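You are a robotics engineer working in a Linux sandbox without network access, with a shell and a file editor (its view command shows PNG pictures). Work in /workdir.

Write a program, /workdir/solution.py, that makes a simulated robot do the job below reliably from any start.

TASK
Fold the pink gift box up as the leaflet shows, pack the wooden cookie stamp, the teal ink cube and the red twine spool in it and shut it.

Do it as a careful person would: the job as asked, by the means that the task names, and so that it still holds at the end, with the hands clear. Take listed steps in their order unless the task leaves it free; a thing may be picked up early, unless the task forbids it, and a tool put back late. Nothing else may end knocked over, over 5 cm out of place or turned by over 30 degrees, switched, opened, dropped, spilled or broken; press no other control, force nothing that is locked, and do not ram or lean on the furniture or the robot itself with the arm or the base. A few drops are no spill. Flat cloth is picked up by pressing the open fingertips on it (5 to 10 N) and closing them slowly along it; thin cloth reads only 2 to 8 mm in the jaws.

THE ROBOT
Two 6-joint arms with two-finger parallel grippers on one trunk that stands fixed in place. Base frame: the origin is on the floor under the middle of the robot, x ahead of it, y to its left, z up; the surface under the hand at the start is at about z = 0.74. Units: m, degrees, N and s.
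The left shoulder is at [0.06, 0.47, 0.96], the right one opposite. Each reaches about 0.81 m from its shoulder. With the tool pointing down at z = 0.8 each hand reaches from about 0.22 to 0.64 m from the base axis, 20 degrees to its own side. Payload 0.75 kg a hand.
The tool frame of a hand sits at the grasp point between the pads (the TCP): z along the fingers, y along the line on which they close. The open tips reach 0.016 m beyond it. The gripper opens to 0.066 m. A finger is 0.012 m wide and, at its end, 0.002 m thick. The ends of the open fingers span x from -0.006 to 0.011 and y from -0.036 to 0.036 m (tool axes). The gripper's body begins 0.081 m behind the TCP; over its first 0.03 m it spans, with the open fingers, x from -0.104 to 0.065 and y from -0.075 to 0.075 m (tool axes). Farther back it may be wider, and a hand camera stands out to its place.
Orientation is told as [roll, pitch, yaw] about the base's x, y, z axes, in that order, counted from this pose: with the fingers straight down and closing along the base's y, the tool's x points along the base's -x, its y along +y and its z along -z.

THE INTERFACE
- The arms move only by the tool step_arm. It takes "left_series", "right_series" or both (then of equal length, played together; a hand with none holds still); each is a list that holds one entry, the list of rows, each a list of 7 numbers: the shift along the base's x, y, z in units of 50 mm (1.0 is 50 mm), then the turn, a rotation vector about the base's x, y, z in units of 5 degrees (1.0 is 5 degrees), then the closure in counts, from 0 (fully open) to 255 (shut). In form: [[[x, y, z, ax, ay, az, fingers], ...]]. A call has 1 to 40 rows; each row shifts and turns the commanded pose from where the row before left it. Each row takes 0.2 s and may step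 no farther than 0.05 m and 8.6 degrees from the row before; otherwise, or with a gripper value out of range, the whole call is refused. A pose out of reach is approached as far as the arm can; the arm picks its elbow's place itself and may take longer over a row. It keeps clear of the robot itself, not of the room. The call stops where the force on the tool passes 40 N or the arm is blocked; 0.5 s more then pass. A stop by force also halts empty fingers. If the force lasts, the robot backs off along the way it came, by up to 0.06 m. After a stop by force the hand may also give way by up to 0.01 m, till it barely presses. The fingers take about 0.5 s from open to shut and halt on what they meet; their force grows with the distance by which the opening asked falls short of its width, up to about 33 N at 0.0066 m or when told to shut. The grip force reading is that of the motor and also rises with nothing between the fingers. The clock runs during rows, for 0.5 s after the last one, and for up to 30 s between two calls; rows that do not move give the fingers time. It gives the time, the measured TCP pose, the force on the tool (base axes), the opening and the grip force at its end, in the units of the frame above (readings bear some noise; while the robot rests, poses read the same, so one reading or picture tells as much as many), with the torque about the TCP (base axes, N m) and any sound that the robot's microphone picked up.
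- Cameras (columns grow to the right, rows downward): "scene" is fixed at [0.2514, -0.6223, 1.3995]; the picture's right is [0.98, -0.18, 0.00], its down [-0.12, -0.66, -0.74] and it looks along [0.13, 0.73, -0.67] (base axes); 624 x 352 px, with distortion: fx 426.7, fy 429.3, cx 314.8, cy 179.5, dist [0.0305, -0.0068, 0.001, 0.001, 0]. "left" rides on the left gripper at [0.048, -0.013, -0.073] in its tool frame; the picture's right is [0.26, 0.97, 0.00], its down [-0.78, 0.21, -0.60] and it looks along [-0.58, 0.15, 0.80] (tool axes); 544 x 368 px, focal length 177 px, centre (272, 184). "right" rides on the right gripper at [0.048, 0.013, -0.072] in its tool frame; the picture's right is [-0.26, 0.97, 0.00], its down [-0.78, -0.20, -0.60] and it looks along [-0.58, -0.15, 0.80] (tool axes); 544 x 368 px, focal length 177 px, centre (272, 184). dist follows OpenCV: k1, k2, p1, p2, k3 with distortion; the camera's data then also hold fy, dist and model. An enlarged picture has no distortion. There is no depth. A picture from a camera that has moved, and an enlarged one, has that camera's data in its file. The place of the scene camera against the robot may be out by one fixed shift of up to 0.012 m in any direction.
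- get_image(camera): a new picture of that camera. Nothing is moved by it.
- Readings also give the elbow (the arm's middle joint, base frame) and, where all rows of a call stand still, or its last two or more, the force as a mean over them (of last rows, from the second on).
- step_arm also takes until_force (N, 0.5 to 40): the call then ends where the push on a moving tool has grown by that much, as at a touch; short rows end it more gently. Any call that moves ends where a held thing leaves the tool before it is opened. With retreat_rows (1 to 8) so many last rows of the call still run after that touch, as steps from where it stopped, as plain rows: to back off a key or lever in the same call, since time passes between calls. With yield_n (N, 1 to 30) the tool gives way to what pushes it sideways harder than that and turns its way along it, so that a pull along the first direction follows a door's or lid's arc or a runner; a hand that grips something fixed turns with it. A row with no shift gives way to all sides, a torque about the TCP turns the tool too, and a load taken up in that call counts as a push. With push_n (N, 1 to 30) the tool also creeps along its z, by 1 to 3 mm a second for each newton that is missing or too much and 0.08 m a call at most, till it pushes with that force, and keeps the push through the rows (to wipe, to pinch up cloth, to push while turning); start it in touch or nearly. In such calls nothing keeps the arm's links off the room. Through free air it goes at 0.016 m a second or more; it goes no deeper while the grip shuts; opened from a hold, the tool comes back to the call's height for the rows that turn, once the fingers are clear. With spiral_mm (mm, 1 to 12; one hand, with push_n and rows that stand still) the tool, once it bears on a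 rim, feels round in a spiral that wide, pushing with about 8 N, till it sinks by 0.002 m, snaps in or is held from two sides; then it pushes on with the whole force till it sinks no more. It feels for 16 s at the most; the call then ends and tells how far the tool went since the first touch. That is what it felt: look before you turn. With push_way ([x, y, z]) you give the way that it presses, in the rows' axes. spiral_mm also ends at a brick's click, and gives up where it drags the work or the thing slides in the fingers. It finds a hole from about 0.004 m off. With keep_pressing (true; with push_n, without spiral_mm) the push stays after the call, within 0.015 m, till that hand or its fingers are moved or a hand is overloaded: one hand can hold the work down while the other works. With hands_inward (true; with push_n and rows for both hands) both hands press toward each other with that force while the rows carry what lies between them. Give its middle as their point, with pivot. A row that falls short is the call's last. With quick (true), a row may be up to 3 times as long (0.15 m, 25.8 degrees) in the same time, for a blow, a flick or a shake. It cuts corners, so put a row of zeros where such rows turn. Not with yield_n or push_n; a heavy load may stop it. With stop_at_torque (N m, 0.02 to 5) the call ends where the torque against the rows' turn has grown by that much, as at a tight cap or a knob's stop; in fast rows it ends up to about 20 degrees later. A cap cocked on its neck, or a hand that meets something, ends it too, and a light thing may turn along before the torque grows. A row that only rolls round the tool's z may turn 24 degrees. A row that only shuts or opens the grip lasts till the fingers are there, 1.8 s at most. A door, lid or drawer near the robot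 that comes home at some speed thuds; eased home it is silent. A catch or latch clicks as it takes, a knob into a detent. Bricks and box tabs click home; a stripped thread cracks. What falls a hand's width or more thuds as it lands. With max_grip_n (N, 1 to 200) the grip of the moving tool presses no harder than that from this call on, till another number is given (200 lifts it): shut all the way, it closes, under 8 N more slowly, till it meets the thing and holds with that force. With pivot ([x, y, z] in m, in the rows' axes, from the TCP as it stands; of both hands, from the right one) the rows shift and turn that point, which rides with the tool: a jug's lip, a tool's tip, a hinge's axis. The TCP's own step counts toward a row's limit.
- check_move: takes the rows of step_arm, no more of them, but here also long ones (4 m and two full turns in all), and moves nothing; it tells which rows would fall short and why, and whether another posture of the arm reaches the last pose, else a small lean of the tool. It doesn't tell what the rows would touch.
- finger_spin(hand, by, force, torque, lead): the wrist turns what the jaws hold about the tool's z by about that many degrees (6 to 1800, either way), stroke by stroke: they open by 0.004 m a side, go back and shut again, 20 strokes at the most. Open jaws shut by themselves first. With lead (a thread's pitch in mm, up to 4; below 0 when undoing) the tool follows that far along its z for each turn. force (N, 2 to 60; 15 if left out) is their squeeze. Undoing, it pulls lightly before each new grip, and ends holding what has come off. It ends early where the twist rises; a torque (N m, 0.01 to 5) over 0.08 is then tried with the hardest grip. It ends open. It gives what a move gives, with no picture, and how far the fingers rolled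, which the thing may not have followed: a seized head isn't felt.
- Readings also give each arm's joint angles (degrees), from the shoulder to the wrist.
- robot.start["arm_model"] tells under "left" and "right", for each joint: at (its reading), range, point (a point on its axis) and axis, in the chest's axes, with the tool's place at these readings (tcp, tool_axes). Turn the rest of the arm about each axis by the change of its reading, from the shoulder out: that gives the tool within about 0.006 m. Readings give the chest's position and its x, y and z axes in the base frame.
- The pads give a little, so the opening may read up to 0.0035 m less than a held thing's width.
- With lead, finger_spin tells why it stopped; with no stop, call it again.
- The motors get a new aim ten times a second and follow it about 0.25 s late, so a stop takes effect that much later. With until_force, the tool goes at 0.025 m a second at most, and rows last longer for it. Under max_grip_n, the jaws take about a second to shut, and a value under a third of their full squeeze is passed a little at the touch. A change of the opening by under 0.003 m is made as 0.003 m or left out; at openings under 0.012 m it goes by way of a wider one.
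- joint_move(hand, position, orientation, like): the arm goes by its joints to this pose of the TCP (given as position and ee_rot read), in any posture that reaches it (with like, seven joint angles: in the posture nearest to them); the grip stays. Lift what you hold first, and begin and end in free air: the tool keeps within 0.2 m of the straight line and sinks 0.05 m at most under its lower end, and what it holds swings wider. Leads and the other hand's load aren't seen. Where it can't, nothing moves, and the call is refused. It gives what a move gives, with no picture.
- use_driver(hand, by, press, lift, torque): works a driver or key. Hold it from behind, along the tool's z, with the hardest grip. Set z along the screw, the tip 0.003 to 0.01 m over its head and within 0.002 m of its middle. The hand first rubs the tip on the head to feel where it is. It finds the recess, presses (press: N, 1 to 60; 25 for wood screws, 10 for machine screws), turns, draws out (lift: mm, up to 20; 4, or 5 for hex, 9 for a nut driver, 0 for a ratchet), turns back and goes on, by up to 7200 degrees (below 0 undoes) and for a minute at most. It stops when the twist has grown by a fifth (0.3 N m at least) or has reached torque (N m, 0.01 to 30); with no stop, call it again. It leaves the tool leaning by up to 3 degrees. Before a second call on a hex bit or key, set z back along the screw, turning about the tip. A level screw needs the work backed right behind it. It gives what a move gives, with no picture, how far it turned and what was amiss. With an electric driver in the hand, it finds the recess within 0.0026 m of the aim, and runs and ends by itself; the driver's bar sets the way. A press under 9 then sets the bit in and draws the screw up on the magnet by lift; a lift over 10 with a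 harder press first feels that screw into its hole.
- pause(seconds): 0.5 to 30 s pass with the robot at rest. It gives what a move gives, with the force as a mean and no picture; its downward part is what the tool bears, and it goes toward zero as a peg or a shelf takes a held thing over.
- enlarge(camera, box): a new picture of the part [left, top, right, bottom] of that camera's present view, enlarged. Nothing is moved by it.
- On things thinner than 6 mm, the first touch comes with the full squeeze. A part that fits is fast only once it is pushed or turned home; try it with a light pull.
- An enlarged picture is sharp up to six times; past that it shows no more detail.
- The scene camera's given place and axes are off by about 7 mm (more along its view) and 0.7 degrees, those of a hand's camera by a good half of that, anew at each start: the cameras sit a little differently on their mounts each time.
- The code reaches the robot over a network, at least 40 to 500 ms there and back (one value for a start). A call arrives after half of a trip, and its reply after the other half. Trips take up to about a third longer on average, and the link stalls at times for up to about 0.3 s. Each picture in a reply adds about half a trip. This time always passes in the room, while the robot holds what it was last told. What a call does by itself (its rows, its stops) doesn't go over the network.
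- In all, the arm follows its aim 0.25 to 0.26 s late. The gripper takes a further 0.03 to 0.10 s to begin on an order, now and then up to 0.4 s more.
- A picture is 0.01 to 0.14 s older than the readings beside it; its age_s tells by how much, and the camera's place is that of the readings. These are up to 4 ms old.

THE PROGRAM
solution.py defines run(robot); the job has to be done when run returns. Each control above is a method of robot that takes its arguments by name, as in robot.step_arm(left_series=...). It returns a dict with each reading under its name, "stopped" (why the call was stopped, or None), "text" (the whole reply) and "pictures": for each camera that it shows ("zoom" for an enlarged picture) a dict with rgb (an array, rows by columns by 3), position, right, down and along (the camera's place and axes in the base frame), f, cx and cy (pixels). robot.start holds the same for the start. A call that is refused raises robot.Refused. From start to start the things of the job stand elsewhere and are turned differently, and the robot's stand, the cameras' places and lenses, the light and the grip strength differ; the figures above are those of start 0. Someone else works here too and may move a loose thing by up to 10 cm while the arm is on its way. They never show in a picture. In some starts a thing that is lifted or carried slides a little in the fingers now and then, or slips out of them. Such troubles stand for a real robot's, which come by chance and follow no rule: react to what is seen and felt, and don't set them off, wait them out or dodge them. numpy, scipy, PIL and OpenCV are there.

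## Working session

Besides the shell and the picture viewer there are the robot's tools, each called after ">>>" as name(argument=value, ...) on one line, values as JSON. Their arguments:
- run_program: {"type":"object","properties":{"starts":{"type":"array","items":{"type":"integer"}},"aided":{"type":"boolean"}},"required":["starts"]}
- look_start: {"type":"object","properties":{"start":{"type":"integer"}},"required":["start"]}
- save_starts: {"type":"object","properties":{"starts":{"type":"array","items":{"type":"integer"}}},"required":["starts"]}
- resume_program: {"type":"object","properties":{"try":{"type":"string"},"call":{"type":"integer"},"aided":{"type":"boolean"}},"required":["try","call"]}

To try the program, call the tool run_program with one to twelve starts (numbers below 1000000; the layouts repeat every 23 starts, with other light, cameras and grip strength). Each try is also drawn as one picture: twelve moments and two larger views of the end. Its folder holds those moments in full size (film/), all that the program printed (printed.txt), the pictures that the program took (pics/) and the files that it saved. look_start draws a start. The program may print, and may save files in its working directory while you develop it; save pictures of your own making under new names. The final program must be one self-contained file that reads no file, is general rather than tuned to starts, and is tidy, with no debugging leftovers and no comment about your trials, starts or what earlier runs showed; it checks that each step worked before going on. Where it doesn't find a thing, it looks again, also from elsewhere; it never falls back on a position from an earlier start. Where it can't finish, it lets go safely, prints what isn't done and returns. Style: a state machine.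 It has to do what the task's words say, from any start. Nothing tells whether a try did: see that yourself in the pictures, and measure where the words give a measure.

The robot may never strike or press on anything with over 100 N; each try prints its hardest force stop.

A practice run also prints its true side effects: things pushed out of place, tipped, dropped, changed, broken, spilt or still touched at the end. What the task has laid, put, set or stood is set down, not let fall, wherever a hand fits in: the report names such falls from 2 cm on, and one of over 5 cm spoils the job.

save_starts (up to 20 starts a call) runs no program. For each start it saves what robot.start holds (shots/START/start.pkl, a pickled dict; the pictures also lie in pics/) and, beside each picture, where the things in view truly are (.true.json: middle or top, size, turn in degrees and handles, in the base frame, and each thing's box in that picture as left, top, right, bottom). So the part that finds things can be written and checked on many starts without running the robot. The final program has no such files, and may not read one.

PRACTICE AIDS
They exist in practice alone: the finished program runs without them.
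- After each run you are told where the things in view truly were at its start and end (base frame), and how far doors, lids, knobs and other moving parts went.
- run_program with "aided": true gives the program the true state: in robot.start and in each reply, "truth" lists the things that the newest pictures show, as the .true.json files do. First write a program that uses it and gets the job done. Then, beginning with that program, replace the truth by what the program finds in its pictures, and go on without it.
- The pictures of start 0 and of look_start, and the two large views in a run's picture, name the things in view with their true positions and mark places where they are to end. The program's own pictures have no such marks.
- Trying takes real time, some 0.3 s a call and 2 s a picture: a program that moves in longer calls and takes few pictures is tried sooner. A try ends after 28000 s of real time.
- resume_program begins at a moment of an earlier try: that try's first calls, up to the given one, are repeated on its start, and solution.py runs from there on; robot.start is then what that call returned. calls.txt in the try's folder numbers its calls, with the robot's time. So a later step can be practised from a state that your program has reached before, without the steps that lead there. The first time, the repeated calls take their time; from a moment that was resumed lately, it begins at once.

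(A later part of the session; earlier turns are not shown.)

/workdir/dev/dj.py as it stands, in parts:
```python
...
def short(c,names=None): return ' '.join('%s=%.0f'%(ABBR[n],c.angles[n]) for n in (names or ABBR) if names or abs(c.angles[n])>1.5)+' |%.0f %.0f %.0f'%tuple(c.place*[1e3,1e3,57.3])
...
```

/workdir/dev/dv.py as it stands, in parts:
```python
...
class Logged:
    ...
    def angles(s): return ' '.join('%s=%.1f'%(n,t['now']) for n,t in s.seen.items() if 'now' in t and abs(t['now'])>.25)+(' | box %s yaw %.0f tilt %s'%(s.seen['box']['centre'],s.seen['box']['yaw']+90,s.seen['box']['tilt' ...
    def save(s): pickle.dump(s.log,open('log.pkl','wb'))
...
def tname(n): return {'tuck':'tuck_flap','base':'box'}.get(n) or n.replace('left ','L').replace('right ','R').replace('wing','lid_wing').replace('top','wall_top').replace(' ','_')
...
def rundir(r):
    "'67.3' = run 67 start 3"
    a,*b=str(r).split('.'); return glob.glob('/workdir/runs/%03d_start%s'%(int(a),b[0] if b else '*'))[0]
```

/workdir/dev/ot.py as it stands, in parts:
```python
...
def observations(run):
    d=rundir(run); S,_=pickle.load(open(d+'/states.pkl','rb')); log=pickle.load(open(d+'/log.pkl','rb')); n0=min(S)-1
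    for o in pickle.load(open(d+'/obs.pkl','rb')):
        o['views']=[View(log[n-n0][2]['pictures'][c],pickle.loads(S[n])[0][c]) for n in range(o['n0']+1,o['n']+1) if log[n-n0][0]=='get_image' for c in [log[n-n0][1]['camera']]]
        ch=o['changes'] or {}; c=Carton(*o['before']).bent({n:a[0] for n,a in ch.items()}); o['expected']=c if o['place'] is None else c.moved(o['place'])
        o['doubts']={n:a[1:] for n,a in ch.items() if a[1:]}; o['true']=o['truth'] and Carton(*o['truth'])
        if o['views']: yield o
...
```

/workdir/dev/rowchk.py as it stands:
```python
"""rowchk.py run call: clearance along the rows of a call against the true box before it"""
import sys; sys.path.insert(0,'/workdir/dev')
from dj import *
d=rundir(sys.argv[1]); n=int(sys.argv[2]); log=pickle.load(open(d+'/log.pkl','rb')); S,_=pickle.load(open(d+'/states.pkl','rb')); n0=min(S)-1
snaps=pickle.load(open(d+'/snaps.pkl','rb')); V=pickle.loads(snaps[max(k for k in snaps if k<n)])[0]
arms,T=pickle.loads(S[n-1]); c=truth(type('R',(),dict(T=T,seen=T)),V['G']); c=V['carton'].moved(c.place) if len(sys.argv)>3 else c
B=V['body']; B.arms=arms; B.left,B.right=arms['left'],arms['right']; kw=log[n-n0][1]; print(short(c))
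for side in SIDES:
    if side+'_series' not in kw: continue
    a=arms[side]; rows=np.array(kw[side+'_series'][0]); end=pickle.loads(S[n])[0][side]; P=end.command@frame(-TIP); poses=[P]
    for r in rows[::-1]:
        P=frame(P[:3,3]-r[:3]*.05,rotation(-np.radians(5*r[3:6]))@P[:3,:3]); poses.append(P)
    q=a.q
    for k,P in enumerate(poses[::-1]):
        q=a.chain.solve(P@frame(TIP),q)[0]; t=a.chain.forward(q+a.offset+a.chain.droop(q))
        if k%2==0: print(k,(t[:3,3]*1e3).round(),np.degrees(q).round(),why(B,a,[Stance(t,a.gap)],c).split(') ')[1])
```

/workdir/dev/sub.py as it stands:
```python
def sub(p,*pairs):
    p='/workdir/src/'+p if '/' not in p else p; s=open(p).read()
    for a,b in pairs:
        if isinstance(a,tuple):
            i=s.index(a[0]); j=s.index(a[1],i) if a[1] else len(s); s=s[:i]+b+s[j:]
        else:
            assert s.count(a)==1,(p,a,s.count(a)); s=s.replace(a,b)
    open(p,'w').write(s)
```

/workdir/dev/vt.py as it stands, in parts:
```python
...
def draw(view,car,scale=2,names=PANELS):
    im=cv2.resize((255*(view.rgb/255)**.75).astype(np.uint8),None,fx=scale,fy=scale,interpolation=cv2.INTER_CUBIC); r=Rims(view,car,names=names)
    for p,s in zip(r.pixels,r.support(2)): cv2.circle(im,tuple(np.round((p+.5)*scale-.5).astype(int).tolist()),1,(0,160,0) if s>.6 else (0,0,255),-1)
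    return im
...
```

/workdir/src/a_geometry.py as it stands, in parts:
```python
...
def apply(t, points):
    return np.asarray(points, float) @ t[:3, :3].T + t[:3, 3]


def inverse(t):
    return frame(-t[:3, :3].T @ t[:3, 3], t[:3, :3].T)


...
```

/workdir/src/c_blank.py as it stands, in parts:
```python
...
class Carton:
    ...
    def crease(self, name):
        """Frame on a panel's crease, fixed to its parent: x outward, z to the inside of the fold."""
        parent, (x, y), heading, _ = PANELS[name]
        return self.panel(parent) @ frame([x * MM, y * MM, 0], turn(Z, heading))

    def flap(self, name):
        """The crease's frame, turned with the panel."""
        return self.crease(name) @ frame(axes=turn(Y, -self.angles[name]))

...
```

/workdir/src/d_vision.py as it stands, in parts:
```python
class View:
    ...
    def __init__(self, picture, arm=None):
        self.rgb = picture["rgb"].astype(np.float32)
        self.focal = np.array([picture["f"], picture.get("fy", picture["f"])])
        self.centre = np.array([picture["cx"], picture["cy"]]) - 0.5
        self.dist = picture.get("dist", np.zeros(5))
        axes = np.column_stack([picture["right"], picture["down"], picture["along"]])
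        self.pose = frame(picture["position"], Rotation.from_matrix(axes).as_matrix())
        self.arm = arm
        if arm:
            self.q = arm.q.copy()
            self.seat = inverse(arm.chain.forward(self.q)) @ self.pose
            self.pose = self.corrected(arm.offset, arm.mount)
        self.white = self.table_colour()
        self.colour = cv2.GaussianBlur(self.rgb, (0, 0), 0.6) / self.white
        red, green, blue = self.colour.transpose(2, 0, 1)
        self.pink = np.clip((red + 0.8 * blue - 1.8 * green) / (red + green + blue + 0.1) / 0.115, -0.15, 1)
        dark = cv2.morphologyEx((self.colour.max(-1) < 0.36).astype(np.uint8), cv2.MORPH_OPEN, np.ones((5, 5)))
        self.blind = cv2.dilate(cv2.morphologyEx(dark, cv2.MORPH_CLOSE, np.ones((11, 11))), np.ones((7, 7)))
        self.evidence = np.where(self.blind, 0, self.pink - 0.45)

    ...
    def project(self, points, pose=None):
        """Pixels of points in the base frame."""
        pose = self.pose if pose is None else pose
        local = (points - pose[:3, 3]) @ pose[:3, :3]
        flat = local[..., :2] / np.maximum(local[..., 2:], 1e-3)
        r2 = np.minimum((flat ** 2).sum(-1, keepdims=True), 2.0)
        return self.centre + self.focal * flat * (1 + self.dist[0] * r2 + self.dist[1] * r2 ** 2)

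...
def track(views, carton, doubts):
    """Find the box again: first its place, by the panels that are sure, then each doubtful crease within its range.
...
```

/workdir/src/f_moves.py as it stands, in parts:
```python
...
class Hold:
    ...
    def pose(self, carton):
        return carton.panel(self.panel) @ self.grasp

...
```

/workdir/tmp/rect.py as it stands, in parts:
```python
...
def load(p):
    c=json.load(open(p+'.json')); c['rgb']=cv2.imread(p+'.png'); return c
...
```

```bash
cd /workdir; sed -n 1,200p dev/dv.py; cat dev/hist.py
```

```text
"""Development harness: loads the source parts, logs calls."""
import glob, pickle, sys, os, time
for _f in sorted(glob.glob('/workdir/src/[a-x]_*.py')): exec(compile(open(_f).read(),_f,'exec'))
from lab import montage
np.set_printoptions(precision=2,suppress=True,linewidth=200)
SHORT=lambda n:n.replace('pink gift box ','').replace('pink gift box','box').replace('left ','L').replace('right ','R').replace(' wall','').replace(' ','_')
class Logged:
    def __init__(s,robot): s.r=robot; s.start=robot.start; s.Refused=robot.Refused; s.log=[('start',{},robot.start)]; s.T={}; s.n=0; s.note(robot.start)
    def note(s,r):
        s.seen={SHORT(t['name']):t for t in r.get('truth',[])}; s.T.update(s.seen)
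    def __getattr__(s,name):
        def f(**kw):
            r=getattr(s.r,name)(**kw); s.log.append((name,kw,r)); s.n+=1; s.note(r)
            if r.get('stopped'): print('  [%d]'%s.n,r['stopped'].split(';')[0].replace('stopped in ','')[:90])
            if 'out of reach' in r.get('text',''): print('  [%d] REACH'%s.n,r['text'].split('out of reach')[1].split('(')[1].split('\n')[0][:80])
            for k in r:
                if k=='heard' and type(s.r).__name__!='Fake': print('  [%d] SOUND'%s.n,k,r[k])
            return r
        return f
    def angles(s): return ' '.join('%s=%.1f'%(n,t['now']) for n,t in s.seen.items() if 'now' in t and abs(t['now'])>.25)+(' | box %s yaw %.0f tilt %s'%(s.seen['box']['centre'],s.seen['box']['yaw']+90,s.seen['box']['tilt']) if 'box' in s.seen else '')
    def save(s): pickle.dump(s.log,open('log.pkl','wb'))
def zoom_at(B,sc,P,size):
    v=View(sc); (u,w_),d=v.project(np.array(P,float)); w=size*v.focal[0]/d/2; h=w*352/624
    u=np.clip(u,w,624-w); w_=np.clip(w_,h,352-h)
    return B.call('enlarge',camera='scene',box=[float(x) for x in(u-w,w_-h,u+w,w_+h)])['pictures']['zoom']
def pics(run,sel=None):
    log=pickle.load(open(run+'/log.pkl','rb'))
    return [p['rgb'] for l in log[1:] for k,p in l[2].get('pictures',{}).items() if sel is None or k in sel]
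def lastrun(): return sorted(glob.glob('/workdir/runs/*'))[-1]
os.makedirs('/workdir/ckpt',exist_ok=True)
def checkpoint(name,R,B,**extra):
    pickle.dump((B.arms,extra,R.n,R.T),open('/workdir/ckpt/%s.pkl'%name,'wb')); print('CKPT',name,os.path.basename(os.getcwd()),R.n)
def tray_block(t): return (lying(*t['centre'][:2],np.radians(t['yaw'])),np.array([.05,.125,.024]))
def restore(name,robot):
    R=Logged(robot); arms,extra,R.n,T=pickle.load(open('/workdir/ckpt/%s.pkl'%name,'rb')); R.T={**T,**R.T}
    B=Body.__new__(Body); B.clicks=0; B.robot=R; B.arms=arms; B.left,B.right=arms['left'],arms['right']
    for a in arms.values():
        a.chain.upright=a.chain.links(np.zeros(6))
        if not hasattr(a,'astray'): a.astray=True
        if not hasattr(a,'strain'): a.strain=np.zeros(6); a.push=np.zeros(3)
    B.blocks=[tray_block(R.T['narrow_kit_tray'])] if 'narrow_kit_tray' in R.T else []
    return R,B,extra
def hand(box,p,az,tilt,roll=0):
    """tip at p (mm, box frame, z from table); body leans toward azimuth az by tilt; roll 0: closing line in the lean plane."""
    return box@frame(np.array(p,float)*MM,turn(Z,az)@turn(Y,tilt)@turn(Z,roll-90)@DOWN)
def finger(T,gap,which=1):
    """pose such that the finger at tool y=which*gap/2 has its inner tip edge at T."""
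    return T@frame([0,-which*gap/2,0])
def rel(box,arm): return apply(inverse(box),arm.pose[:3,3])*1e3
def cal_quick(R,B):
    b=R.T['box']; place=np.array([*b['centre'][:2],np.radians(b['yaw']+90)]); box=lying(*place); views=[]
    B.move(B.left,[frame([.33,.35,.95],DOWN)],.2)
    for arm,sg in((B.right,-1),(B.left,1)):
        E=[]
        for (x,y,z,yaw,tx,ty) in [(0,60,180,-45,0,0),(0,90,130,-90,10,0),(30,100,110,-20,-30,0),(60,120,150,-120,-20,10),(-10,60,100,30,-20,0),(50,150,90,-70,-45,0),(0,80,120,10,0,-25),(80,60,140,-60,-15,25)]:
            if sg<0: y+=20; tx-=12
            T=box@frame(np.array([x,sg*y,z])*MM,turn(X,sg*tx)@turn(Y,ty)@turn(Z,sg*yaw)@DOWN)
            try: B.move(arm,[T],.15)
            except Trouble as e: continue
            B.call('pause',seconds=.5); views.append(B.look(arm.side)); E.append((arm.pose-arm.target)[:3,3])
        arm.command[:3,3]+=np.mean(E,0); print('err',np.mean(E,0)*1e3,np.std(E,0)*1e3)
        B.move(arm,[frame([.35,sg*.3,.95],DOWN)],.2)
    place,med,used=calibrate([B.left,B.right],views,place); print(place*[1e3,1e3,57.3],med,len(used))
    return place
def true_box(R,place0,b0):
    b=R.T['box']; 
    if 'Lfront_ear' in R.seen and 0: pass
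    return lying(place0[0]+b['centre'][0]-b0['centre'][0],place0[1]+b['centre'][1]-b0['centre'][1],place0[2]+np.radians(b['yaw']-b0['yaw']))
CENTRES={'front':(-90.3,0),'back':(90.6,0),'lid':(179.3,0),'tuck':(265.5,0),'base':(0,0)}
for _s,_k in(('left',1),('right',-1)):
    for _n,_c in {'front ear':(-89.1,116.2),'back ear':(89.1,116.2),'outer':(0,124.9),'top':(0,159.8),'inner':(0,194.1),'wing':(180,106)}.items(): CENTRES[_s+' '+_n]=(_c[0],_k*_c[1])
def tname(n): return {'tuck':'tuck_flap','base':'box'}.get(n) or n.replace('left ','L').replace('right ','R').replace('wing','lid_wing').replace('top','wall_top').replace(' ','_')
def truth(R,gauge=None):
    ang={n:R.T[tname(n)]['now'] for n in PANELS if n!='base' and tname(n) in R.T}
    b=R.seen.get('box',R.T['box']); c=Carton([0,0,0],ang); names=[n for n in PANELS if tname(n) in R.seen and all(p is None or tname(p) in R.seen for p in chain_of(n))]
    if len(names)<3: x=np.r_[b['centre'][:2],np.radians(b['yaw']+90)]
    else:
        A=np.array([apply(c.panel(n),np.r_[CENTRES[n],0]*MM)[:2] for n in names]); W=np.array([R.seen[tname(n)]['centre'][:2] for n in names])
        a,w=A-A.mean(0),W-W.mean(0); yaw=np.arctan2((a[:,0]*w[:,1]-a[:,1]*w[:,0]).sum(),(a*w).sum())
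        x=np.r_[W.mean(0)-rotation([0,0,yaw])[:2,:2]@A.mean(0),yaw]
    if gauge is not None:
        x=np.r_[apply(gauge,[x[0],x[1],0])[:2],x[2]+np.arctan2(gauge[1,0],gauge[0,0])]
    return Carton(x,ang)
def chain_of(n):
    p=PANELS[n][0]
    return [] if p in(None,'base') else [p]+chain_of(p)
def gauge_of(R,place): return lying(*place)@inverse(truth(R).base)
def brief(R):
    c=truth(R); b=R.seen.get('box',{})
    return ' '.join('%s=%.0f'%(n,t['now']) for n,t in R.seen.items() if 'now' in t and abs(t['now'])>1.5)+' |%.0f %.0f %.1f'%tuple(c.place*[1e3,1e3,57.3])+(' tilt%d'%b['tilt'] if b.get('tilt') else '')
ABBR={'front':'F','back':'B','lid':'lid','tuck':'tuck'}
for _s in('left','right'):
    for _n,_a in{'front ear':'fe','back ear':'be','outer':'o','top':'t','inner':'i','wing':'w'}.items(): ABBR[_s+' '+_n]=_s[0].upper()+_a
class Eye:
    """see(tag): pictures from some cameras, prints the merged truth, gives the true carton"""
    def __init__(s,R,B,G): s.R,s.B,s.G=R,B,G; s.last={}
    def __call__(s,tag='',cams=('scene',),full=False):
        seen={}
        for c in cams: s.B.look(c); seen.update(s.R.seen)
        ex=getattr(s,'expect',None)
        if ex:
            for n,a in ex.angles.items():
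                if n!='base' and tname(n) not in seen and tname(n) in s.R.T: s.R.T[tname(n)]=dict(s.R.T[tname(n)],now=a)
        s.expect=None; s.R.seen=seen; c=truth(s.R,s.G); b=seen.get('box',{}); out=[]
        for n,a in c.angles.items():
            if n in ABBR and tname(n) in seen and (full and abs(a)>1.5 or abs(a-s.last.get(n,0))>1.5): out.append('%s=%.0f'%(ABBR[n],a)); s.last[n]=a
        print('[%d]'%s.R.n,tag,' '.join(out),'|%.0f %.0f %.1f'%tuple(c.place*[1e3,1e3,57.3]),'tilt%d'%b['tilt'] if b.get('tilt') else '')
        return c
ALL=('scene','left','right')
import copy
_body_call=Body.call
def _snap_call(self,name,**kw):
    r=_body_call(self,name,**kw); R=self.robot
    if isinstance(R,Logged): R.__dict__.setdefault('states',{})[R.n]=pickle.dumps((self.arms,R.T))
    return r
Body.call=_snap_call
def _save(s):
    pickle.dump(s.log,open('log.pkl','wb')); pickle.dump((s.__dict__.get('states',{}),s.__dict__.get('E',{})),open('states.pkl','wb'))
Logged.save=_save
def resume(run,n,robot):
    """state after call n of a run; R.E = extras dict that is saved with every run"""
    states,E=pickle.load(open(glob.glob('/workdir/runs/%03d_*'%run)[0]+'/states.pkl','rb')); arms,T=pickle.loads(states[n])
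    pickle.dump((arms,E,n,T),open('/workdir/ckpt/_tmp.pkl','wb')); R,B,E=restore('_tmp',robot); R.E=E
    return R,B,E

_choose=Body.choose
def why(B,arm,course,carton,touched=()):
    """posture cost and the tightest places of a course"""
    cost,P=arm.chain.postures([s.pose for s in course]); o=B.other(arm)
    C=np.array([arm_balls(arm,q,s.gap) for q,s in zip(P,course)]); rooms={}
    for n in PANELS if carton else ():
        if n not in touched:
            b,h=carton.beside(n,C); rooms[n]=np.hypot(np.maximum(b,0),h)-CARD/2
    rooms['other']=(cdist(C.reshape(-1,3),arm_balls(o,o.aim,o.gap))-ARM_RADII).min(1).reshape(len(P),-1)-.012
    rooms['table']=np.where(ARM_RADII>.01,C[...,2]-TABLE,1)
    A=np.array([arm_balls(arm,q-arm.offset,OPEN_GAP) for q in P]); rooms['stand']=np.maximum(A[...,0]-STAND[0],A[...,2]-STAND[1])-GUARD
    for k,(p,h) in enumerate(B.blocks): rooms['block%d'%k]=(np.abs(apply(inverse(p),C))-h).max(-1)
    def part(j): return 'fing%d'%-(HAND_BALLS[j,2]*1e3) if j<36 else 'rail' if j<46 else 'd405' if j<54 else 'cam' if j<56 else 'body' if j<59 else 'arm'
    out=[]
    for n,r in rooms.items():
        r=r-ARM_RADII; i,j=np.unravel_index(r.argmin(),r.shape); out.append((r.min(),'%s/%s@%d:%.0f'%(n,part(j),i,r.min()*1e3)))
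    d=[np.linalg.norm(np.subtract(*arm.chain.links(x)[1][[4,1]])) for x in P]
    slack=np.degrees(np.minimum(P-arm.chain.limits[:,0],arm.chain.limits[:,1]-P)).min()
    return 'post %.2f (d%.2f pitch%.0f slack%.0f) '%(cost,max(d),np.degrees(np.abs(P[:,4])).min(),slack)+' '.join(t for r,t in sorted(out)[:3] if r<.012)
def _loud_choose(self,arm,courses,carton,touched=(),still=None):
    r=_choose(self,arm,courses,carton,touched,still)
    if self.cost>.9 and isinstance(self.robot,Logged) and sys._getframe(1).f_code.co_name=='travel': print('  cost %.1f'%self.cost,arm.side,list(touched)[:1],why(self,arm,r[0],carton,touched))
    return r
Body.choose=_loud_choose
def trace_steps(R,B,G,arm,stances,names,ref,speed=.04):
    """one call per stance; prints angles, box place, tip in the ref frame (mm), lag and force"""
    for k,st in enumerate(stances):
        B.go({arm:[st]},speed); c=truth(R,G); I=inverse(ref)
        print(k,' '.join('%s=%.0f'%(ABBR[n],R.seen[tname(n)]['now']) for n in names if tname(n) in R.seen),'|%.0f %.0f %.0f'%tuple(c.place*[1e3,1e3,57.3]),
              'tip',np.round(apply(I,arm.pose[:3,3])*1e3).astype(int),'lag',np.round(I[:3,:3]@(arm.pose-arm.target)[:3,3]*1e3).astype(int),'F',np.round(I[:3,:3]@arm.force).astype(int),'g%.0f'%(arm.gap*1e3))

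def real(robot): return type(robot).__name__!='Fake'
def rundir(r):
    "'67.3' = run 67 start 3"
    a,*b=str(r).split('.'); return glob.glob('/workdir/runs/%03d_start%s'%(int(a),b[0] if b else '*'))[0]
"""hist.py run first last names...: true angles and both hands' forces per call"""
import sys; sys.path.insert(0,'/workdir/dev')
from dv import *
d=rundir(sys.argv[1]); log=pickle.load(open(d+'/log.pkl','rb')); S,_=pickle.load(open(d+'/states.pkl','rb')); n0=min(S)-1
INV={v:k for k,v in ABBR.items()}
for n in range(int(sys.argv[2]),int(sys.argv[3])+1):
    name,kw,r=log[n-n0]; T={SHORT(t['name']):t for t in r.get('truth',[])}
    if name=='get_image' or name=='pause' and kw['seconds']<1: continue
    b=T.get('box'); side=[k[0].upper()+str(len(kw[k][0])) for k in kw if k.endswith('series')]
    print(n,*(side or [name[:5]]),' '.join('%s=%.0f'%(a,T[tname(INV[a])]['now']) for a in sys.argv[4:] if tname(INV[a]) in T),
      '|%.0f %.0f %.0f t%d'%(*np.multiply(b['centre'][:2],1e3),b['yaw']+90,b['tilt']) if b else '',*['%s%s g%.0f'%(s[0].upper(),np.round(r[s+'_ft_force']).astype(int),r[s+'_finger_gap']*1e3) for s in SIDES if s+'_ft_force' in r])
```

```bash
cd /workdir; cat > dev/wingchk.py <<'E'
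import sys; sys.path.insert(0,'/workdir/dev')
from dj import *
d=rundir(sys.argv[1]); log=pickle.load(open(d+'/log.pkl','rb')); S,_=pickle.load(open(d+'/states.pkl','rb')); n0=min(S)-1
snaps=pickle.load(open(d+'/snaps.pkl','rb')); a,b=int(sys.argv[2]),int(sys.argv[3]); V=pickle.loads(snaps[max(k for k in snaps if k<=a)])[0]; c=V['carton']; I=inverse(c.crease('left wing'))
print(short(c))
for n in range(a,b+1):
    arms,T=pickle.loads(S[n]); arm=arms['left']; name,kw,r=log[n-n0]
    f=lambda P,g:(apply(I@P,[[0,g/2,0],[0,-g/2,0]])*1e3).round().astype(int).tolist()
    print(n,name,len(kw.get('left_series',[[]])[0]),'tgt',f(arm.target,OPEN_GAP*(1-arm.grip/255)),'is',f(arm.pose,arm.gap),np.degrees(arm.q).round(),'Lw',T['Llid_wing']['now'],r.get('stopped') or '')
E
python3 dev/wingchk.py 83.9 119 128; grep -n "raise_back" -A2 runs/083_start7/printed.txt | head -5; python3 - <<'E'
import sys; sys.path.insert(0,'/workdir/dev')
from dj import *
log=pickle.load(open(rundir('83.9')+'/log.pkl','rb'))
ims=[log[n][2]['pictures']['left']['rgb'] for n in (118,122,132)]
from PIL import Image
Image.fromarray(np.hstack(ims)).save('/workdir/tmp/s9.png')
E
```

```text
F=4 Lw=24 |348 187 22
119 step_arm 40 tgt [[57, -7, 79], [78, -14, 58]] is [[57, -5, 79], [77, -12, 59]] [-12.  25. 120.  68.  51. 126.] Lw 35.6 
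120 step_arm 4 tgt [[59, -12, 71], [80, -12, 50]] is [[58, -10, 71], [79, -10, 50]] [-12.  26. 120.  69.  50. 139.] Lw 35.6 
121 pause 0 tgt [[59, -12, 71], [80, -12, 50]] is [[58, -10, 71], [79, -10, 50]] [-12.  26. 120.  69.  50. 139.] Lw 35.6 
122 get_image 0 tgt [[59, -12, 71], [80, -12, 50]] is [[58, -10, 71], [79, -10, 50]] [-12.  26. 120.  69.  50. 139.] Lw 35.6 
123 step_arm 4 tgt [[43, -12, 24], [64, -12, 3]] is [[41, -13, 24], [62, -13, 3]] [-10.  35. 118.  77.  46. 131.] Lw 28.5 
124 step_arm 2 tgt [[43, -12, 24], [64, -12, 3]] is [[42, -11, 22], [63, -11, 1]] [-10.  35. 118.  78.  46. 131.] Lw 28.2 
125 step_arm 2 tgt [[43, -12, 24], [64, -12, 3]] is [[41, -10, 24], [62, -10, 3]] [-10.  34. 118.  77.  46. 131.] Lw 28.3 
126 step_arm 2 tgt [[43, -12, 24], [64, -12, 3]] is [[44, -11, 24], [65, -11, 3]] [-10.  34. 118.  77.  46. 131.] Lw 28.3 
127 step_arm 5 tgt [[25, -12, 25], [25, -12, 25]] is [[27, -12, 27], [27, -12, 27]] [ -6.  33. 117.  78.  45. 135.] Lw 32.3 
128 step_arm 5 tgt [[25, -12, 25], [25, -12, 25]] is [[27, -12, 27], [27, -12, 27]] [ -6.  33. 117.  78.  45. 135.] Lw 32.3 
15:[96 175s] raise_back
16-     B=74 Lw=-3 |292 243 -2  ~ 0.96 err 0.5 -1.0 -0.0  chk 0.91/226
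17-[124 239s] crease_front
```

View /workdir/tmp/s9.png

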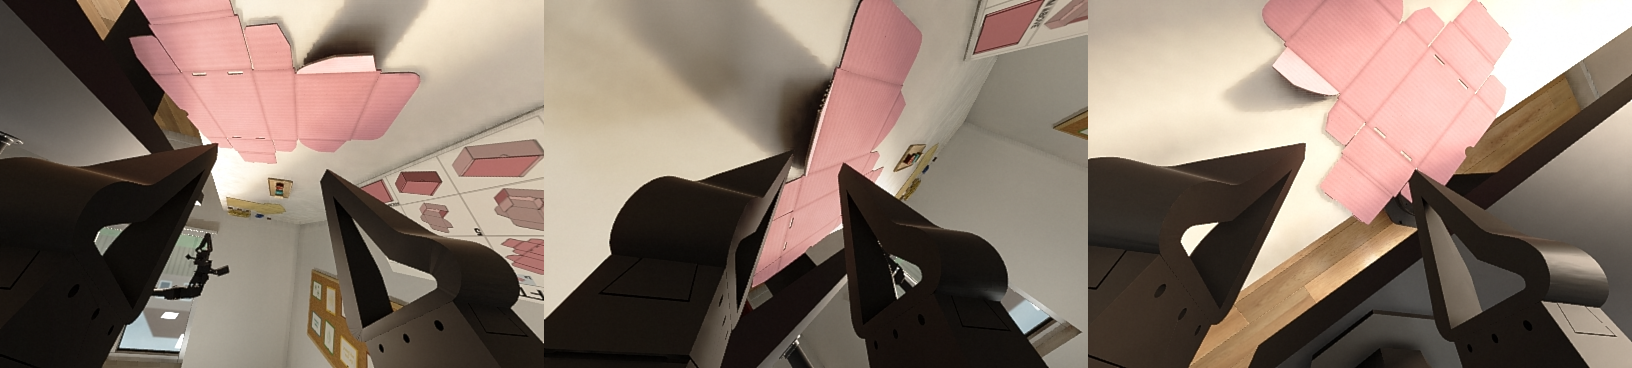

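```bash
cd /workdir; cat dev/ot.py; cat dev/vt.py | head -40; python3 dev/ot.py 83.9 1 2>&1 | tail -5
```

```text
"""Offline replays of the observations of runs."""
import sys; sys.path.insert(0,'/workdir/dev')
from dj import *
from vt import draw
def observations(run):
    d=rundir(run); S,_=pickle.load(open(d+'/states.pkl','rb')); log=pickle.load(open(d+'/log.pkl','rb')); n0=min(S)-1
    for o in pickle.load(open(d+'/obs.pkl','rb')):
        o['views']=[View(log[n-n0][2]['pictures'][c],pickle.loads(S[n])[0][c]) for n in range(o['n0']+1,o['n']+1) if log[n-n0][0]=='get_image' for c in [log[n-n0][1]['camera']]]
        ch=o['changes'] or {}; c=Carton(*o['before']).bent({n:a[0] for n,a in ch.items()}); o['expected']=c if o['place'] is None else c.moved(o['place'])
        o['doubts']={n:a[1:] for n,a in ch.items() if a[1:]}; o['true']=o['truth'] and Carton(*o['truth'])
        if o['views']: yield o
if __name__=='__main__':
    ims=[]; want=[int(x) for x in sys.argv[2:]]
    for k,o in enumerate(observations(sys.argv[1])):
        if want and k not in want: continue
        sh,c=dv.track(o['views'],o['expected'],o['doubts'])
        print(k,o['n'],len(o['views']),'%.2f'%sh,short(c,list(o['doubts']) or ['back']),'err',o['true'] and diff(c,o['true'],o['seen'],3))
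        if want: ims+=[draw(v,c,2,c.shown) for v in o['views'][:1]]
    if want: montage(ims,2,'/workdir/tmp/a.png',.72)
"""Vision test helpers: views and true cartons from the logs."""
import sys; sys.path.insert(0,'/workdir/dev')
from dv import *
class RR:
    def __init__(s): s.T={}; s.seen={}
def samples(run):
    """groups of consecutive pictures: (call, views by camera, true carton, names seen)"""
    d=glob.glob('/workdir/runs/%03d_*'%run)[0]; S,E=pickle.load(open(d+'/states.pkl','rb')); log=pickle.load(open(d+'/log.pkl','rb')); n0=min(S)-1
    out=[]; cur=None
    for n in sorted(S):
        name,kw,r=log[n-n0]
        if name in('get_image','enlarge'):
            arms,T=pickle.loads(S[n]); cam=kw['camera']
            if cur is None: cur=dict(views=[],seen={})
            cur['views'].append((cam,View(r['pictures'][cam if name=='get_image' else 'zoom'],arms.get(cam)))); cur['seen'].update({SHORT(t['name']):t for t in r.get('truth',[])}); cur['T']=T; cur['n']=n
        elif cur: out.append(cur); cur=None
    if cur: out.append(cur)
    for c in out:
        R=RR(); R.T={**c['T'],**c['seen']}; R.seen=c['seen']; c['car']=truth(R,E.get('G')) if 'box' in R.T else None
    return out
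def draw(view,car,scale=2,names=PANELS):
    im=cv2.resize((255*(view.rgb/255)**.75).astype(np.uint8),None,fx=scale,fy=scale,interpolation=cv2.INTER_CUBIC); r=Rims(view,car,names=names)
    for p,s in zip(r.pixels,r.support(2)): cv2.circle(im,tuple(np.round((p+.5)*scale-.5).astype(int).tolist()),1,(0,160,0) if s>.6 else (0,0,255),-1)
    return im
def diff(c,t,seen=None,tol=2):
    e=(c.place-t.place)*[1e3,1e3,57.3]; e[2]=(e[2]+180)%360-180
    return '%.1f %.1f %.1f '%tuple(e)+' '.join('%s%.0f:%+.0f'%(ABBR[n],t.angles[n],c.angles[n]-t.angles[n]) for n in ABBR if abs(c.angles[n]-t.angles[n])>tol and (seen is None or tname(n) in seen))
1 97 1 0.94 Lw=11 |346 191 23 err 0.5 0.1 0.2 F0:+4 Lbe0:-3 Lw20:-8
```

```bash
cd /workdir; python3 - <<'E'
import sys; sys.path.insert(0,'/workdir/dev')
from ot import *
from PIL import Image
O=list(observations('83.9')); o=O[1]; v=o['views'][0]
sh,c=dv.track(o['views'],o['expected'],o['doubts'])
ims=[draw(v,x,3,x.shown) for x in (c,o['true'])]
p=v.project(apply(c.base,[[0.18,0.11,0]]))[0]*3; x,y=p.astype(int)
Image.fromarray(np.hstack([im[max(y-200,0):y+200,max(x-380,0):x+380] for im in ims])).save('/workdir/tmp/a.png')
print(v.pose[:3,3], apply(inverse(c.base),v.pose[:3,3]))
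E
```

```text
[0.39 0.5  0.98] [0.16 0.27 0.24]
```

View /workdir/tmp/a.png

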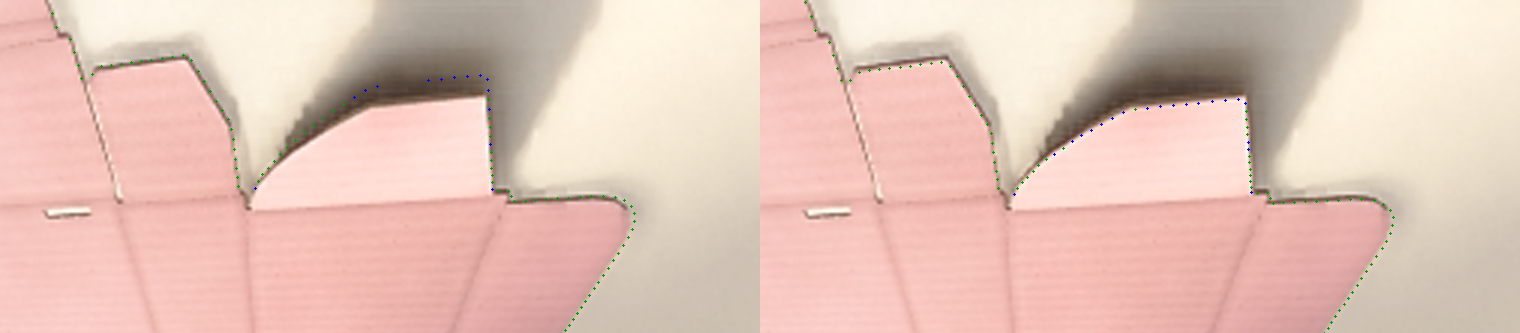

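```bash
cd /workdir; cat > dev/oteval.py <<'E'
"""oteval.py runs...: error statistics of the tracker on logged observations"""
import sys; sys.path.insert(0,'/workdir/dev')
from ot import *
for run in sys.argv[1:]:
    P=[];A=[];bad=[];S=[]
    for k,o in enumerate(observations(run)):
        if not o['true']: continue
        sh,c=dv.track(o['views'],o['expected'],o['doubts']); t=o['true']; S.append(sh)
        P.append(np.linalg.norm((c.place-t.place)[:2])*1e3)
        for n in {*o['doubts'],'front','back','lid'}:
            if tname(n) in o['seen']:
                e=c.angles[n]-t.angles[n]; A.append(abs(e))
                if abs(e)>4.5: bad.append('%d:%s%.0f%+.0f'%(k,ABBR[n],t.angles[n],e))
    print(run,'n',len(P),'share %.2f/%.2f place %.1f/%.1f angle %.2f'%(np.mean(S),np.min(S),np.mean(P),np.max(P),np.mean(A)),*bad,flush=True)
E
(python3 dev/oteval.py 83.9 83.7 83.2 83.4 > tmp/e0a.txt 2>&1 &  python3 dev/oteval.py 83.6 83.10 75.1 75.8 > tmp/e0b.txt 2>&1; wait); cat tmp/e0?.txt
python3 - <<'E'
import sys; sys.path.insert(0,'/workdir/dev')
from sub import sub
sub('d_vision.py',("""        self.pink = np.clip((red + 0.8 * blue - 1.8 * green) / (red + green + blue + 0.1) / 0.115, -0.15, 1)
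""","""        pink = (red + 0.8 * blue - 1.8 * green) / (red + green + blue + 0.1) / 0.115
        glare = (self.rgb[..., 0] > 249) & (self.rgb[..., 1] < 243)
        self.pink = np.clip(np.where(glare, np.maximum(pink, (blue - 1.02 * green) / 0.075), pink), -0.15, 1)
"""))
E
(python3 dev/oteval.py 83.9 83.7 83.2 83.4 > tmp/e1a.txt 2>&1 &  python3 dev/oteval.py 83.6 83.10 75.1 75.8 > tmp/e1b.txt 2>&1; wait); echo; cat tmp/e1?.txt
```

```text
83.9 n 10 share 0.94/0.89 place 1.1/1.8 angle 2.76 1:Lw20-8 2:Lw36-12 3:Lw30-10 4:F0+5 5:F0+7 6:F0+5 7:F-0+8 8:F-0+6 9:F-0+9
83.7 n 32 share 0.92/0.52 place 2.1/3.6 angle 1.25 5:B72-5 24:lid-0+7
83.2 n 31 share 0.95/0.81 place 1.2/3.0 angle 1.14 2:F0+5 4:lid1+5
83.4 n 39 share 0.96/0.73 place 1.6/3.8 angle 1.22 6:lid1+5 6:B72-5 7:lid0+6 7:B72-5 10:lid9+5 11:lid12+5 11:B64-10 11:F90+6 17:F90+5
83.6 n 29 share 0.94/0.70 place 1.3/3.1 angle 1.28 25:lid3+6 26:B91-6 26:lid3+8 27:lid3+5
83.10 n 27 share 0.94/0.80 place 1.2/4.6 angle 1.14 4:lid1+5 8:B63-6 15:lid3+5
75.1 n 28 share 0.94/0.73 place 2.3/4.9 angle 1.15 5:B69-6 5:lid-0+7 8:lid11+7
75.8 n 48 share 0.95/0.77 place 1.8/8.5 angle 1.60 5:lid1+5 21:F91+6 21:lid-1+5 23:Lt71-27 27:Lt76-31 45:B90-7 45:lid0+8 46:tuck56-11 46:lid0+6

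83.9 n 10 share 0.97/0.93 place 1.0/1.6 angle 2.38 1:Lw20-8 5:F0+7 6:F0+5 7:F-0+7 8:F-0+6 9:F-0+8
83.7 n 32 share 0.92/0.52 place 2.1/3.6 angle 1.25 5:B72-5 24:lid-0+7
83.2 n 31 share 0.95/0.81 place 1.2/3.0 angle 1.14 2:F0+5 4:lid1+5
83.4 n 39 share 0.96/0.73 place 1.6/3.8 angle 1.22 6:B72-5 6:lid1+5 7:B72-5 7:lid0+6 10:lid9+5 11:F90+6 11:B64-10 11:lid12+5 17:F90+5
83.6 n 29 share 0.94/0.70 place 1.3/3.1 angle 1.28 25:lid3+6 26:B91-6 26:lid3+8 27:lid3+5
83.10 n 27 share 0.94/0.80 place 1.2/4.6 angle 1.14 4:lid1+5 8:B63-6 15:lid3+5
75.1 n 28 share 0.94/0.73 place 2.3/4.9 angle 1.15 5:lid-0+7 5:B69-6 8:lid11+7
75.8 n 48 share 0.95/0.77 place 1.8/8.5 angle 1.60 5:lid1+5 21:F91+6 21:lid-1+5 23:Lt71-27 27:Lt76-31 45:lid0+8 45:B90-7 46:tuck56-11 46:lid0+6
```

```bash
cd /workdir; python3 - <<'E'
import sys; sys.path.insert(0,'/workdir/dev')
from ot import *
O=list(observations('83.9')); o=O[1]; v=o['views'][0]; t=o['true']
p=v.project(apply(t.flap('left wing'),[[0.0545,-0.01,0]]))[0]; x,y=p.round().astype(int); print(v.white)
for yy in range(y-10,y+6): print(yy-y,v.rgb[yy,x],'%.2f'%v.pink[yy,x],v.blind[yy,x])
E
```

```text
[174. 166. 151.]
-10 [91. 76. 63.] 0.18 0
-9 [85. 70. 58.] 0.23 0
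-8 [76. 60. 50.] 0.32 0
-7 [69. 54. 45.] 0.37 0
-6 [60. 46. 38.] 0.40 0
-5 [56. 43. 36.] 0.43 0
-4 [53. 40. 33.] 0.46 0
-3 [54. 39. 31.] 0.51 0
-2 [57. 39. 29.] 0.51 0
-1 [94. 72. 56.] 0.44 0
0 [104.  71.  55.] 0.60 0
1 [208. 163. 148.] 0.58 0
2 [255. 201. 188.] 0.61 0
3 [255. 198. 187.] 0.67 0
4 [255. 199. 189.] 0.67 0
5 [255. 199. 189.] 0.67 0
```

```bash
cd /workdir; python3 - <<'E'
import sys; sys.path.insert(0,'/workdir/dev')
from sub import sub
sub('d_vision.py',("pink = (red + 0.8 * blue - 1.8 * green) / (red","pink = (red + 0.8 * blue - 1.8 * green - 0.045 * np.maximum(1 - red, 0)) / (red"))
E
(python3 dev/oteval.py 83.9 83.7 83.2 83.4 > tmp/e1a.txt 2>&1 &  python3 dev/oteval.py 83.6 83.10 75.1 75.8 > tmp/e1b.txt 2>&1; wait); echo; cat tmp/e1?.txt; cat runs/083_start6/printed.txt | tail -32 | head -16
```

```text
83.9 n 10 share 0.97/0.94 place 1.0/1.6 angle 2.03 5:F0+6 6:F0+5 7:F-0+7 8:F-0+6 9:F-0+7
83.7 n 32 share 0.92/0.56 place 2.1/3.7 angle 1.35 13:Li1-5 24:lid-0+6
83.2 n 31 share 0.96/0.81 place 1.2/7.4 angle 1.56 2:F0+5 4:lid1+5 12:Li1-6 29:Rw104-39 29:tuck61-6
83.4 n 39 share 0.97/0.73 place 1.4/3.8 angle 1.18 6:B72-5 6:lid1+5 7:B72-5 7:lid0+6 10:lid9+5 11:B64-10 11:F90+6 11:lid12+6 17:F90+5
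83.6 n 29 share 0.94/0.71 place 1.4/2.9 angle 1.27 25:lid3+6 26:lid3+8 26:B91-6
83.10 n 27 share 0.94/0.81 place 1.2/4.6 angle 1.09 8:B63-5
75.1 n 28 share 0.94/0.74 place 2.4/4.8 angle 1.21 5:lid-0+7 5:B69-6 8:lid11+7
75.8 n 48 share 0.96/0.76 place 1.8/8.9 angle 1.57 5:lid1+5 18:F91+6 18:lid-1+5 21:F91+6 21:lid-1+5 23:Lt71-27 27:Lt76-31 45:lid0+8 45:B90-7 46:lid0+5 46:tuck56-6
[291 632s] roll_side
  [309] SOUND heard click, click
     Lfe=90 Lbe=90 Lo=90 Lt=93 Li=95 |348 252 -62 tilt1 ~ 0.47 0.64 0.81 err -0.1 0.9 0.1 lid4:+3 Lt93:-8
     Li=87 |349 253 -61  ~ 0.54 0.93 err -0.0 -0.6 -0.0 Lt93:-8 Li87:+8
[334 727s] fold_back_ear
     B=88 Li=95 |368 218 -189  ~ 0.99 err -0.6 -0.0 -0.3 Lt93:-8 chk 0.98/313
     Li=87 Rbe=91 |370 217 -190  ~ 0.94 err -0.7 -1.0 -0.4 Lt93:-8 Li87:+8 chk 0.98/356
[368 806s] fold_front_ear
     Rfe=87 |370 217 -190  ~ 0.97 err 0.5 -0.7 0.0 Lt93:-8 Li87:+8
[379 833s] curl_side
     Ro=50 Rt=25 Ri=2 |372 215 -191  ~ 0.96 err 0.0 -0.8 -0.5 Lt93:-8 Li87:+8
[394 867s] square_walls
[394 867s] roll_side
  [412] SOUND heard click, click
  [415] REACH row 1: the arm can't take that pose from this posture; short by 0.0 m and 3.0 de
roll_side: a hand fell short of its way
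```

```bash
cd /workdir; python3 - <<'E'
import sys; sys.path.insert(0,'/workdir/dev')
from ot import *
from PIL import Image
O=list(observations('83.2')); o=O[29]; print(len(o['views']),short(o['expected']),'\n',short(o['true']))
sh,c=dv.track(o['views'],o['expected'],o['doubts']); print(sh,short(c))
v=o['views'][0]
ims=[draw(v,x,2,x.shown) for x in (c,o['true'])]
p=v.project(apply(c.base,[[0.03,0,0.08]]))[0]*2; x,y=p.astype(int)
Image.fromarray(np.hstack([im[max(y-250,0):y+250,max(x-350,0):x+350] for im in ims])).save('/workdir/tmp/a.png')
E
python3 - <<'E'
import sys; sys.path.insert(0,'/workdir/dev')
from dj import *
d=rundir('83.6'); log=pickle.load(open(d+'/log.pkl','rb')); S,_=pickle.load(open(d+'/states.pkl','rb'))
for n in (412,413,414,415): a=pickle.loads(S[n])[0]['left']; print(n,np.degrees(a.q).round(),np.degrees(a.aim-a.offset).round(),np.degrees(a.chain.limits).round().tolist())
print(log[415][2]['text'][:500]); print(np.round(log[415][1]['left_series'][0],2))
E
```

```text
1 F=90 B=88 lid=2 tuck=60 Lfe=90 Lbe=90 Lo=90 Lt=85 Li=95 Lw=172 Rfe=90 Rbe=90 Ro=88 Rt=85 Ri=95 Rw=104 |369 214 -190 
 F=90 B=90 tuck=61 Lfe=90 Lbe=90 Lo=90 Lt=82 Li=98 Lw=172 Rfe=90 Rbe=90 Ro=88 Rt=85 Ri=95 Rw=104 |371 216 -189
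0.953219837001799 F=87 B=92 tuck=55 Lfe=90 Lbe=90 Lo=89 Lt=85 Li=95 Lw=174 Rfe=90 Rbe=90 Ro=86 Rt=85 Ri=95 Rw=65 |364 217 -189
412 [ 32.  32. 100. -12.  62.  28.] [ 32.  33. 100. -13.  62.  26.] [[-175.0, 175.0], [-104.0, 70.0], [2.0, 178.0], [-175.0, 175.0], [-105.0, 126.0], [-175.0, 175.0]]
413 [ 32.  32. 100. -12.  62.  28.] [ 32.  33. 100. -13.  62.  26.] [[-175.0, 175.0], [-104.0, 70.0], [2.0, 178.0], [-175.0, 175.0], [-105.0, 126.0], [-175.0, 175.0]]
414 [ 32.  32. 100. -12.  62.  28.] [ 32.  33. 100. -13.  62.  26.] [[-175.0, 175.0], [-104.0, 70.0], [2.0, 178.0], [-175.0, 175.0], [-105.0, 126.0], [-175.0, 175.0]]
415 [ 32.  32. 100. -12.  62.  28.] [ 32.  33. 100. -13.  62.  26.] [[-175.0, 175.0], [-104.0, 70.0], [2.0, 178.0], [-175.0, 175.0], [-105.0, 126.0], [-175.0, 175.0]]
t: 913.1
left_position: [0.4118, 0.2974, 0.7941]
left_ee_rot: [14.8, 7.9, -9.3]
left_ft_force: [0.0, -0.1, 0.1]
left_mean force: [0.19, 0.09, 0.64]
left_wrist_torque: [-0.08, -0.07, 0.03]
left_finger_gap: 0.034
left_gripper_force: 0.0
left_joint angles: [31.6, 31.8, 0.0, 99.5, -12.2, 62.1, 28.2]
left_elbow: [0.2379, 0.3608, 1.183]
left hand out of reach, approached as far as the arm can: row 1 (row 1: the arm can't take that pose from this posture; short by 0.0 m and 3.0 degrees)
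right_position:
[[  0.  -0.   0.   0.   0.  -0. 124.]
 [  0.   0.   0.  -0.  -0.  -0. 124.]
 [  0.   0.   0.   0.   0.  -0. 124.]]
```

View /workdir/tmp/a.png

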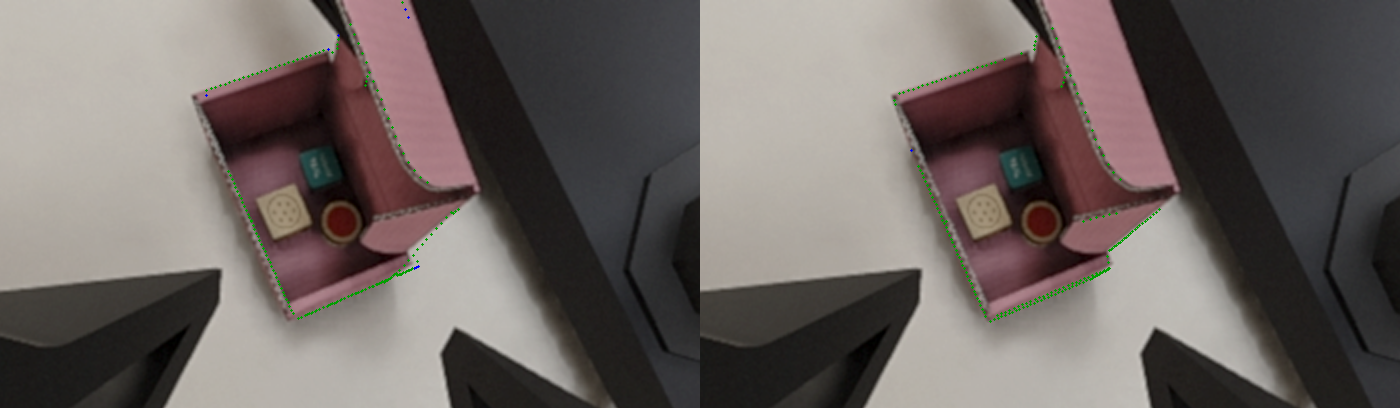

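```bash
cd /workdir; grep -h "REACH" runs/0[5-8]*/printed.txt | sed 's/\[[0-9]*\]//' | sort | uniq -c | sort -rn | head -20; grep -h "^  \[[0-9]*\] " runs/0[678]*/printed.txt | grep -v "SOUND\|REACH" | sed 's/\[[0-9]*\]//; s/row [0-9]*/row N/' | cut -c1-70 | sort | uniq -c | sort -rn | head; python3 dev/rowchk.py 83.10 444
```

```text
      1    REACH row 1: the arm can't take that pose from this posture; short by 0.0 m and 3.0 de
     93    row N (left hand): the held thing left the tool
      7    row N (left hand): the force on the tool passed its limit at 40 N (
      1    row N (left hand): the force on the tool passed its limit at 46 N (
      1    row N (left hand): the force on the tool passed its limit at 45 N (
      1    row N (left hand): the force on the tool passed its limit at 44 N (
      1    row N (left hand): the force on the tool passed its limit at 43 N (
F=90 B=90 Lfe=90 Lbe=90 Lo=90 Lt=84 Li=95 Lw=-3 Rfe=90 Rbe=90 Ro=90 Rt=84 Ri=96 |366 223 172
0 [258. -43. 745.] [ 66.  41.  89.  14.  28. 149.] stand/rail@0:2
2 [260. -45. 787.] [ 66.  36.  89.  12.  32. 151.] 
4 [260. -45. 817.] [ 66.  33.  88.  10.  36. 153.] 
6 [267. -30. 827.] [ 64.  31.  89.  14.  39. 142.] left wing/d405@0:-7
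8 [281. -15. 825.] [ 60.  32.  88.  21.  43. 123.] left wing/d405@0:-10
10 [294.   3. 822.] [ 56.  33.  87.  24.  49. 107.] 
12 [307.  21. 822.] [53. 34. 84. 25. 56. 93.] left wing/rail@0:6
14 [320.  40. 821.] [50. 36. 81. 24. 62. 80.] 
16 [333.  58. 821.] [47. 38. 77. 22. 69. 69.] 
18 [346.  76. 821.] [45. 40. 73. 20. 76. 58.] 
20 [359.  94. 821.] [44. 42. 69. 17. 81. 47.] 
22 [371. 112. 821.] [43. 44. 65. 13. 86. 36.] 
24 [373. 134. 827.] [42. 42. 69. 11. 86. 29.] 
26 [364. 159. 827.] [40. 37. 77. 11. 83. 27.] 
28 [356. 184. 827.] [38. 33. 85. 10. 80. 25.] 
30 [344. 195. 827.] [38. 31. 89. 10. 78. 25.] 
32 [334. 196. 827.] [39. 30. 92. 11. 77. 25.] tuck/cam@0:10
34 [332. 198. 788.] [39. 34. 93. 11. 72. 24.] lid/cam@0:9
36 [331. 199. 756.] [39. 38. 93. 11. 68. 23.] lid/cam@0:9
```

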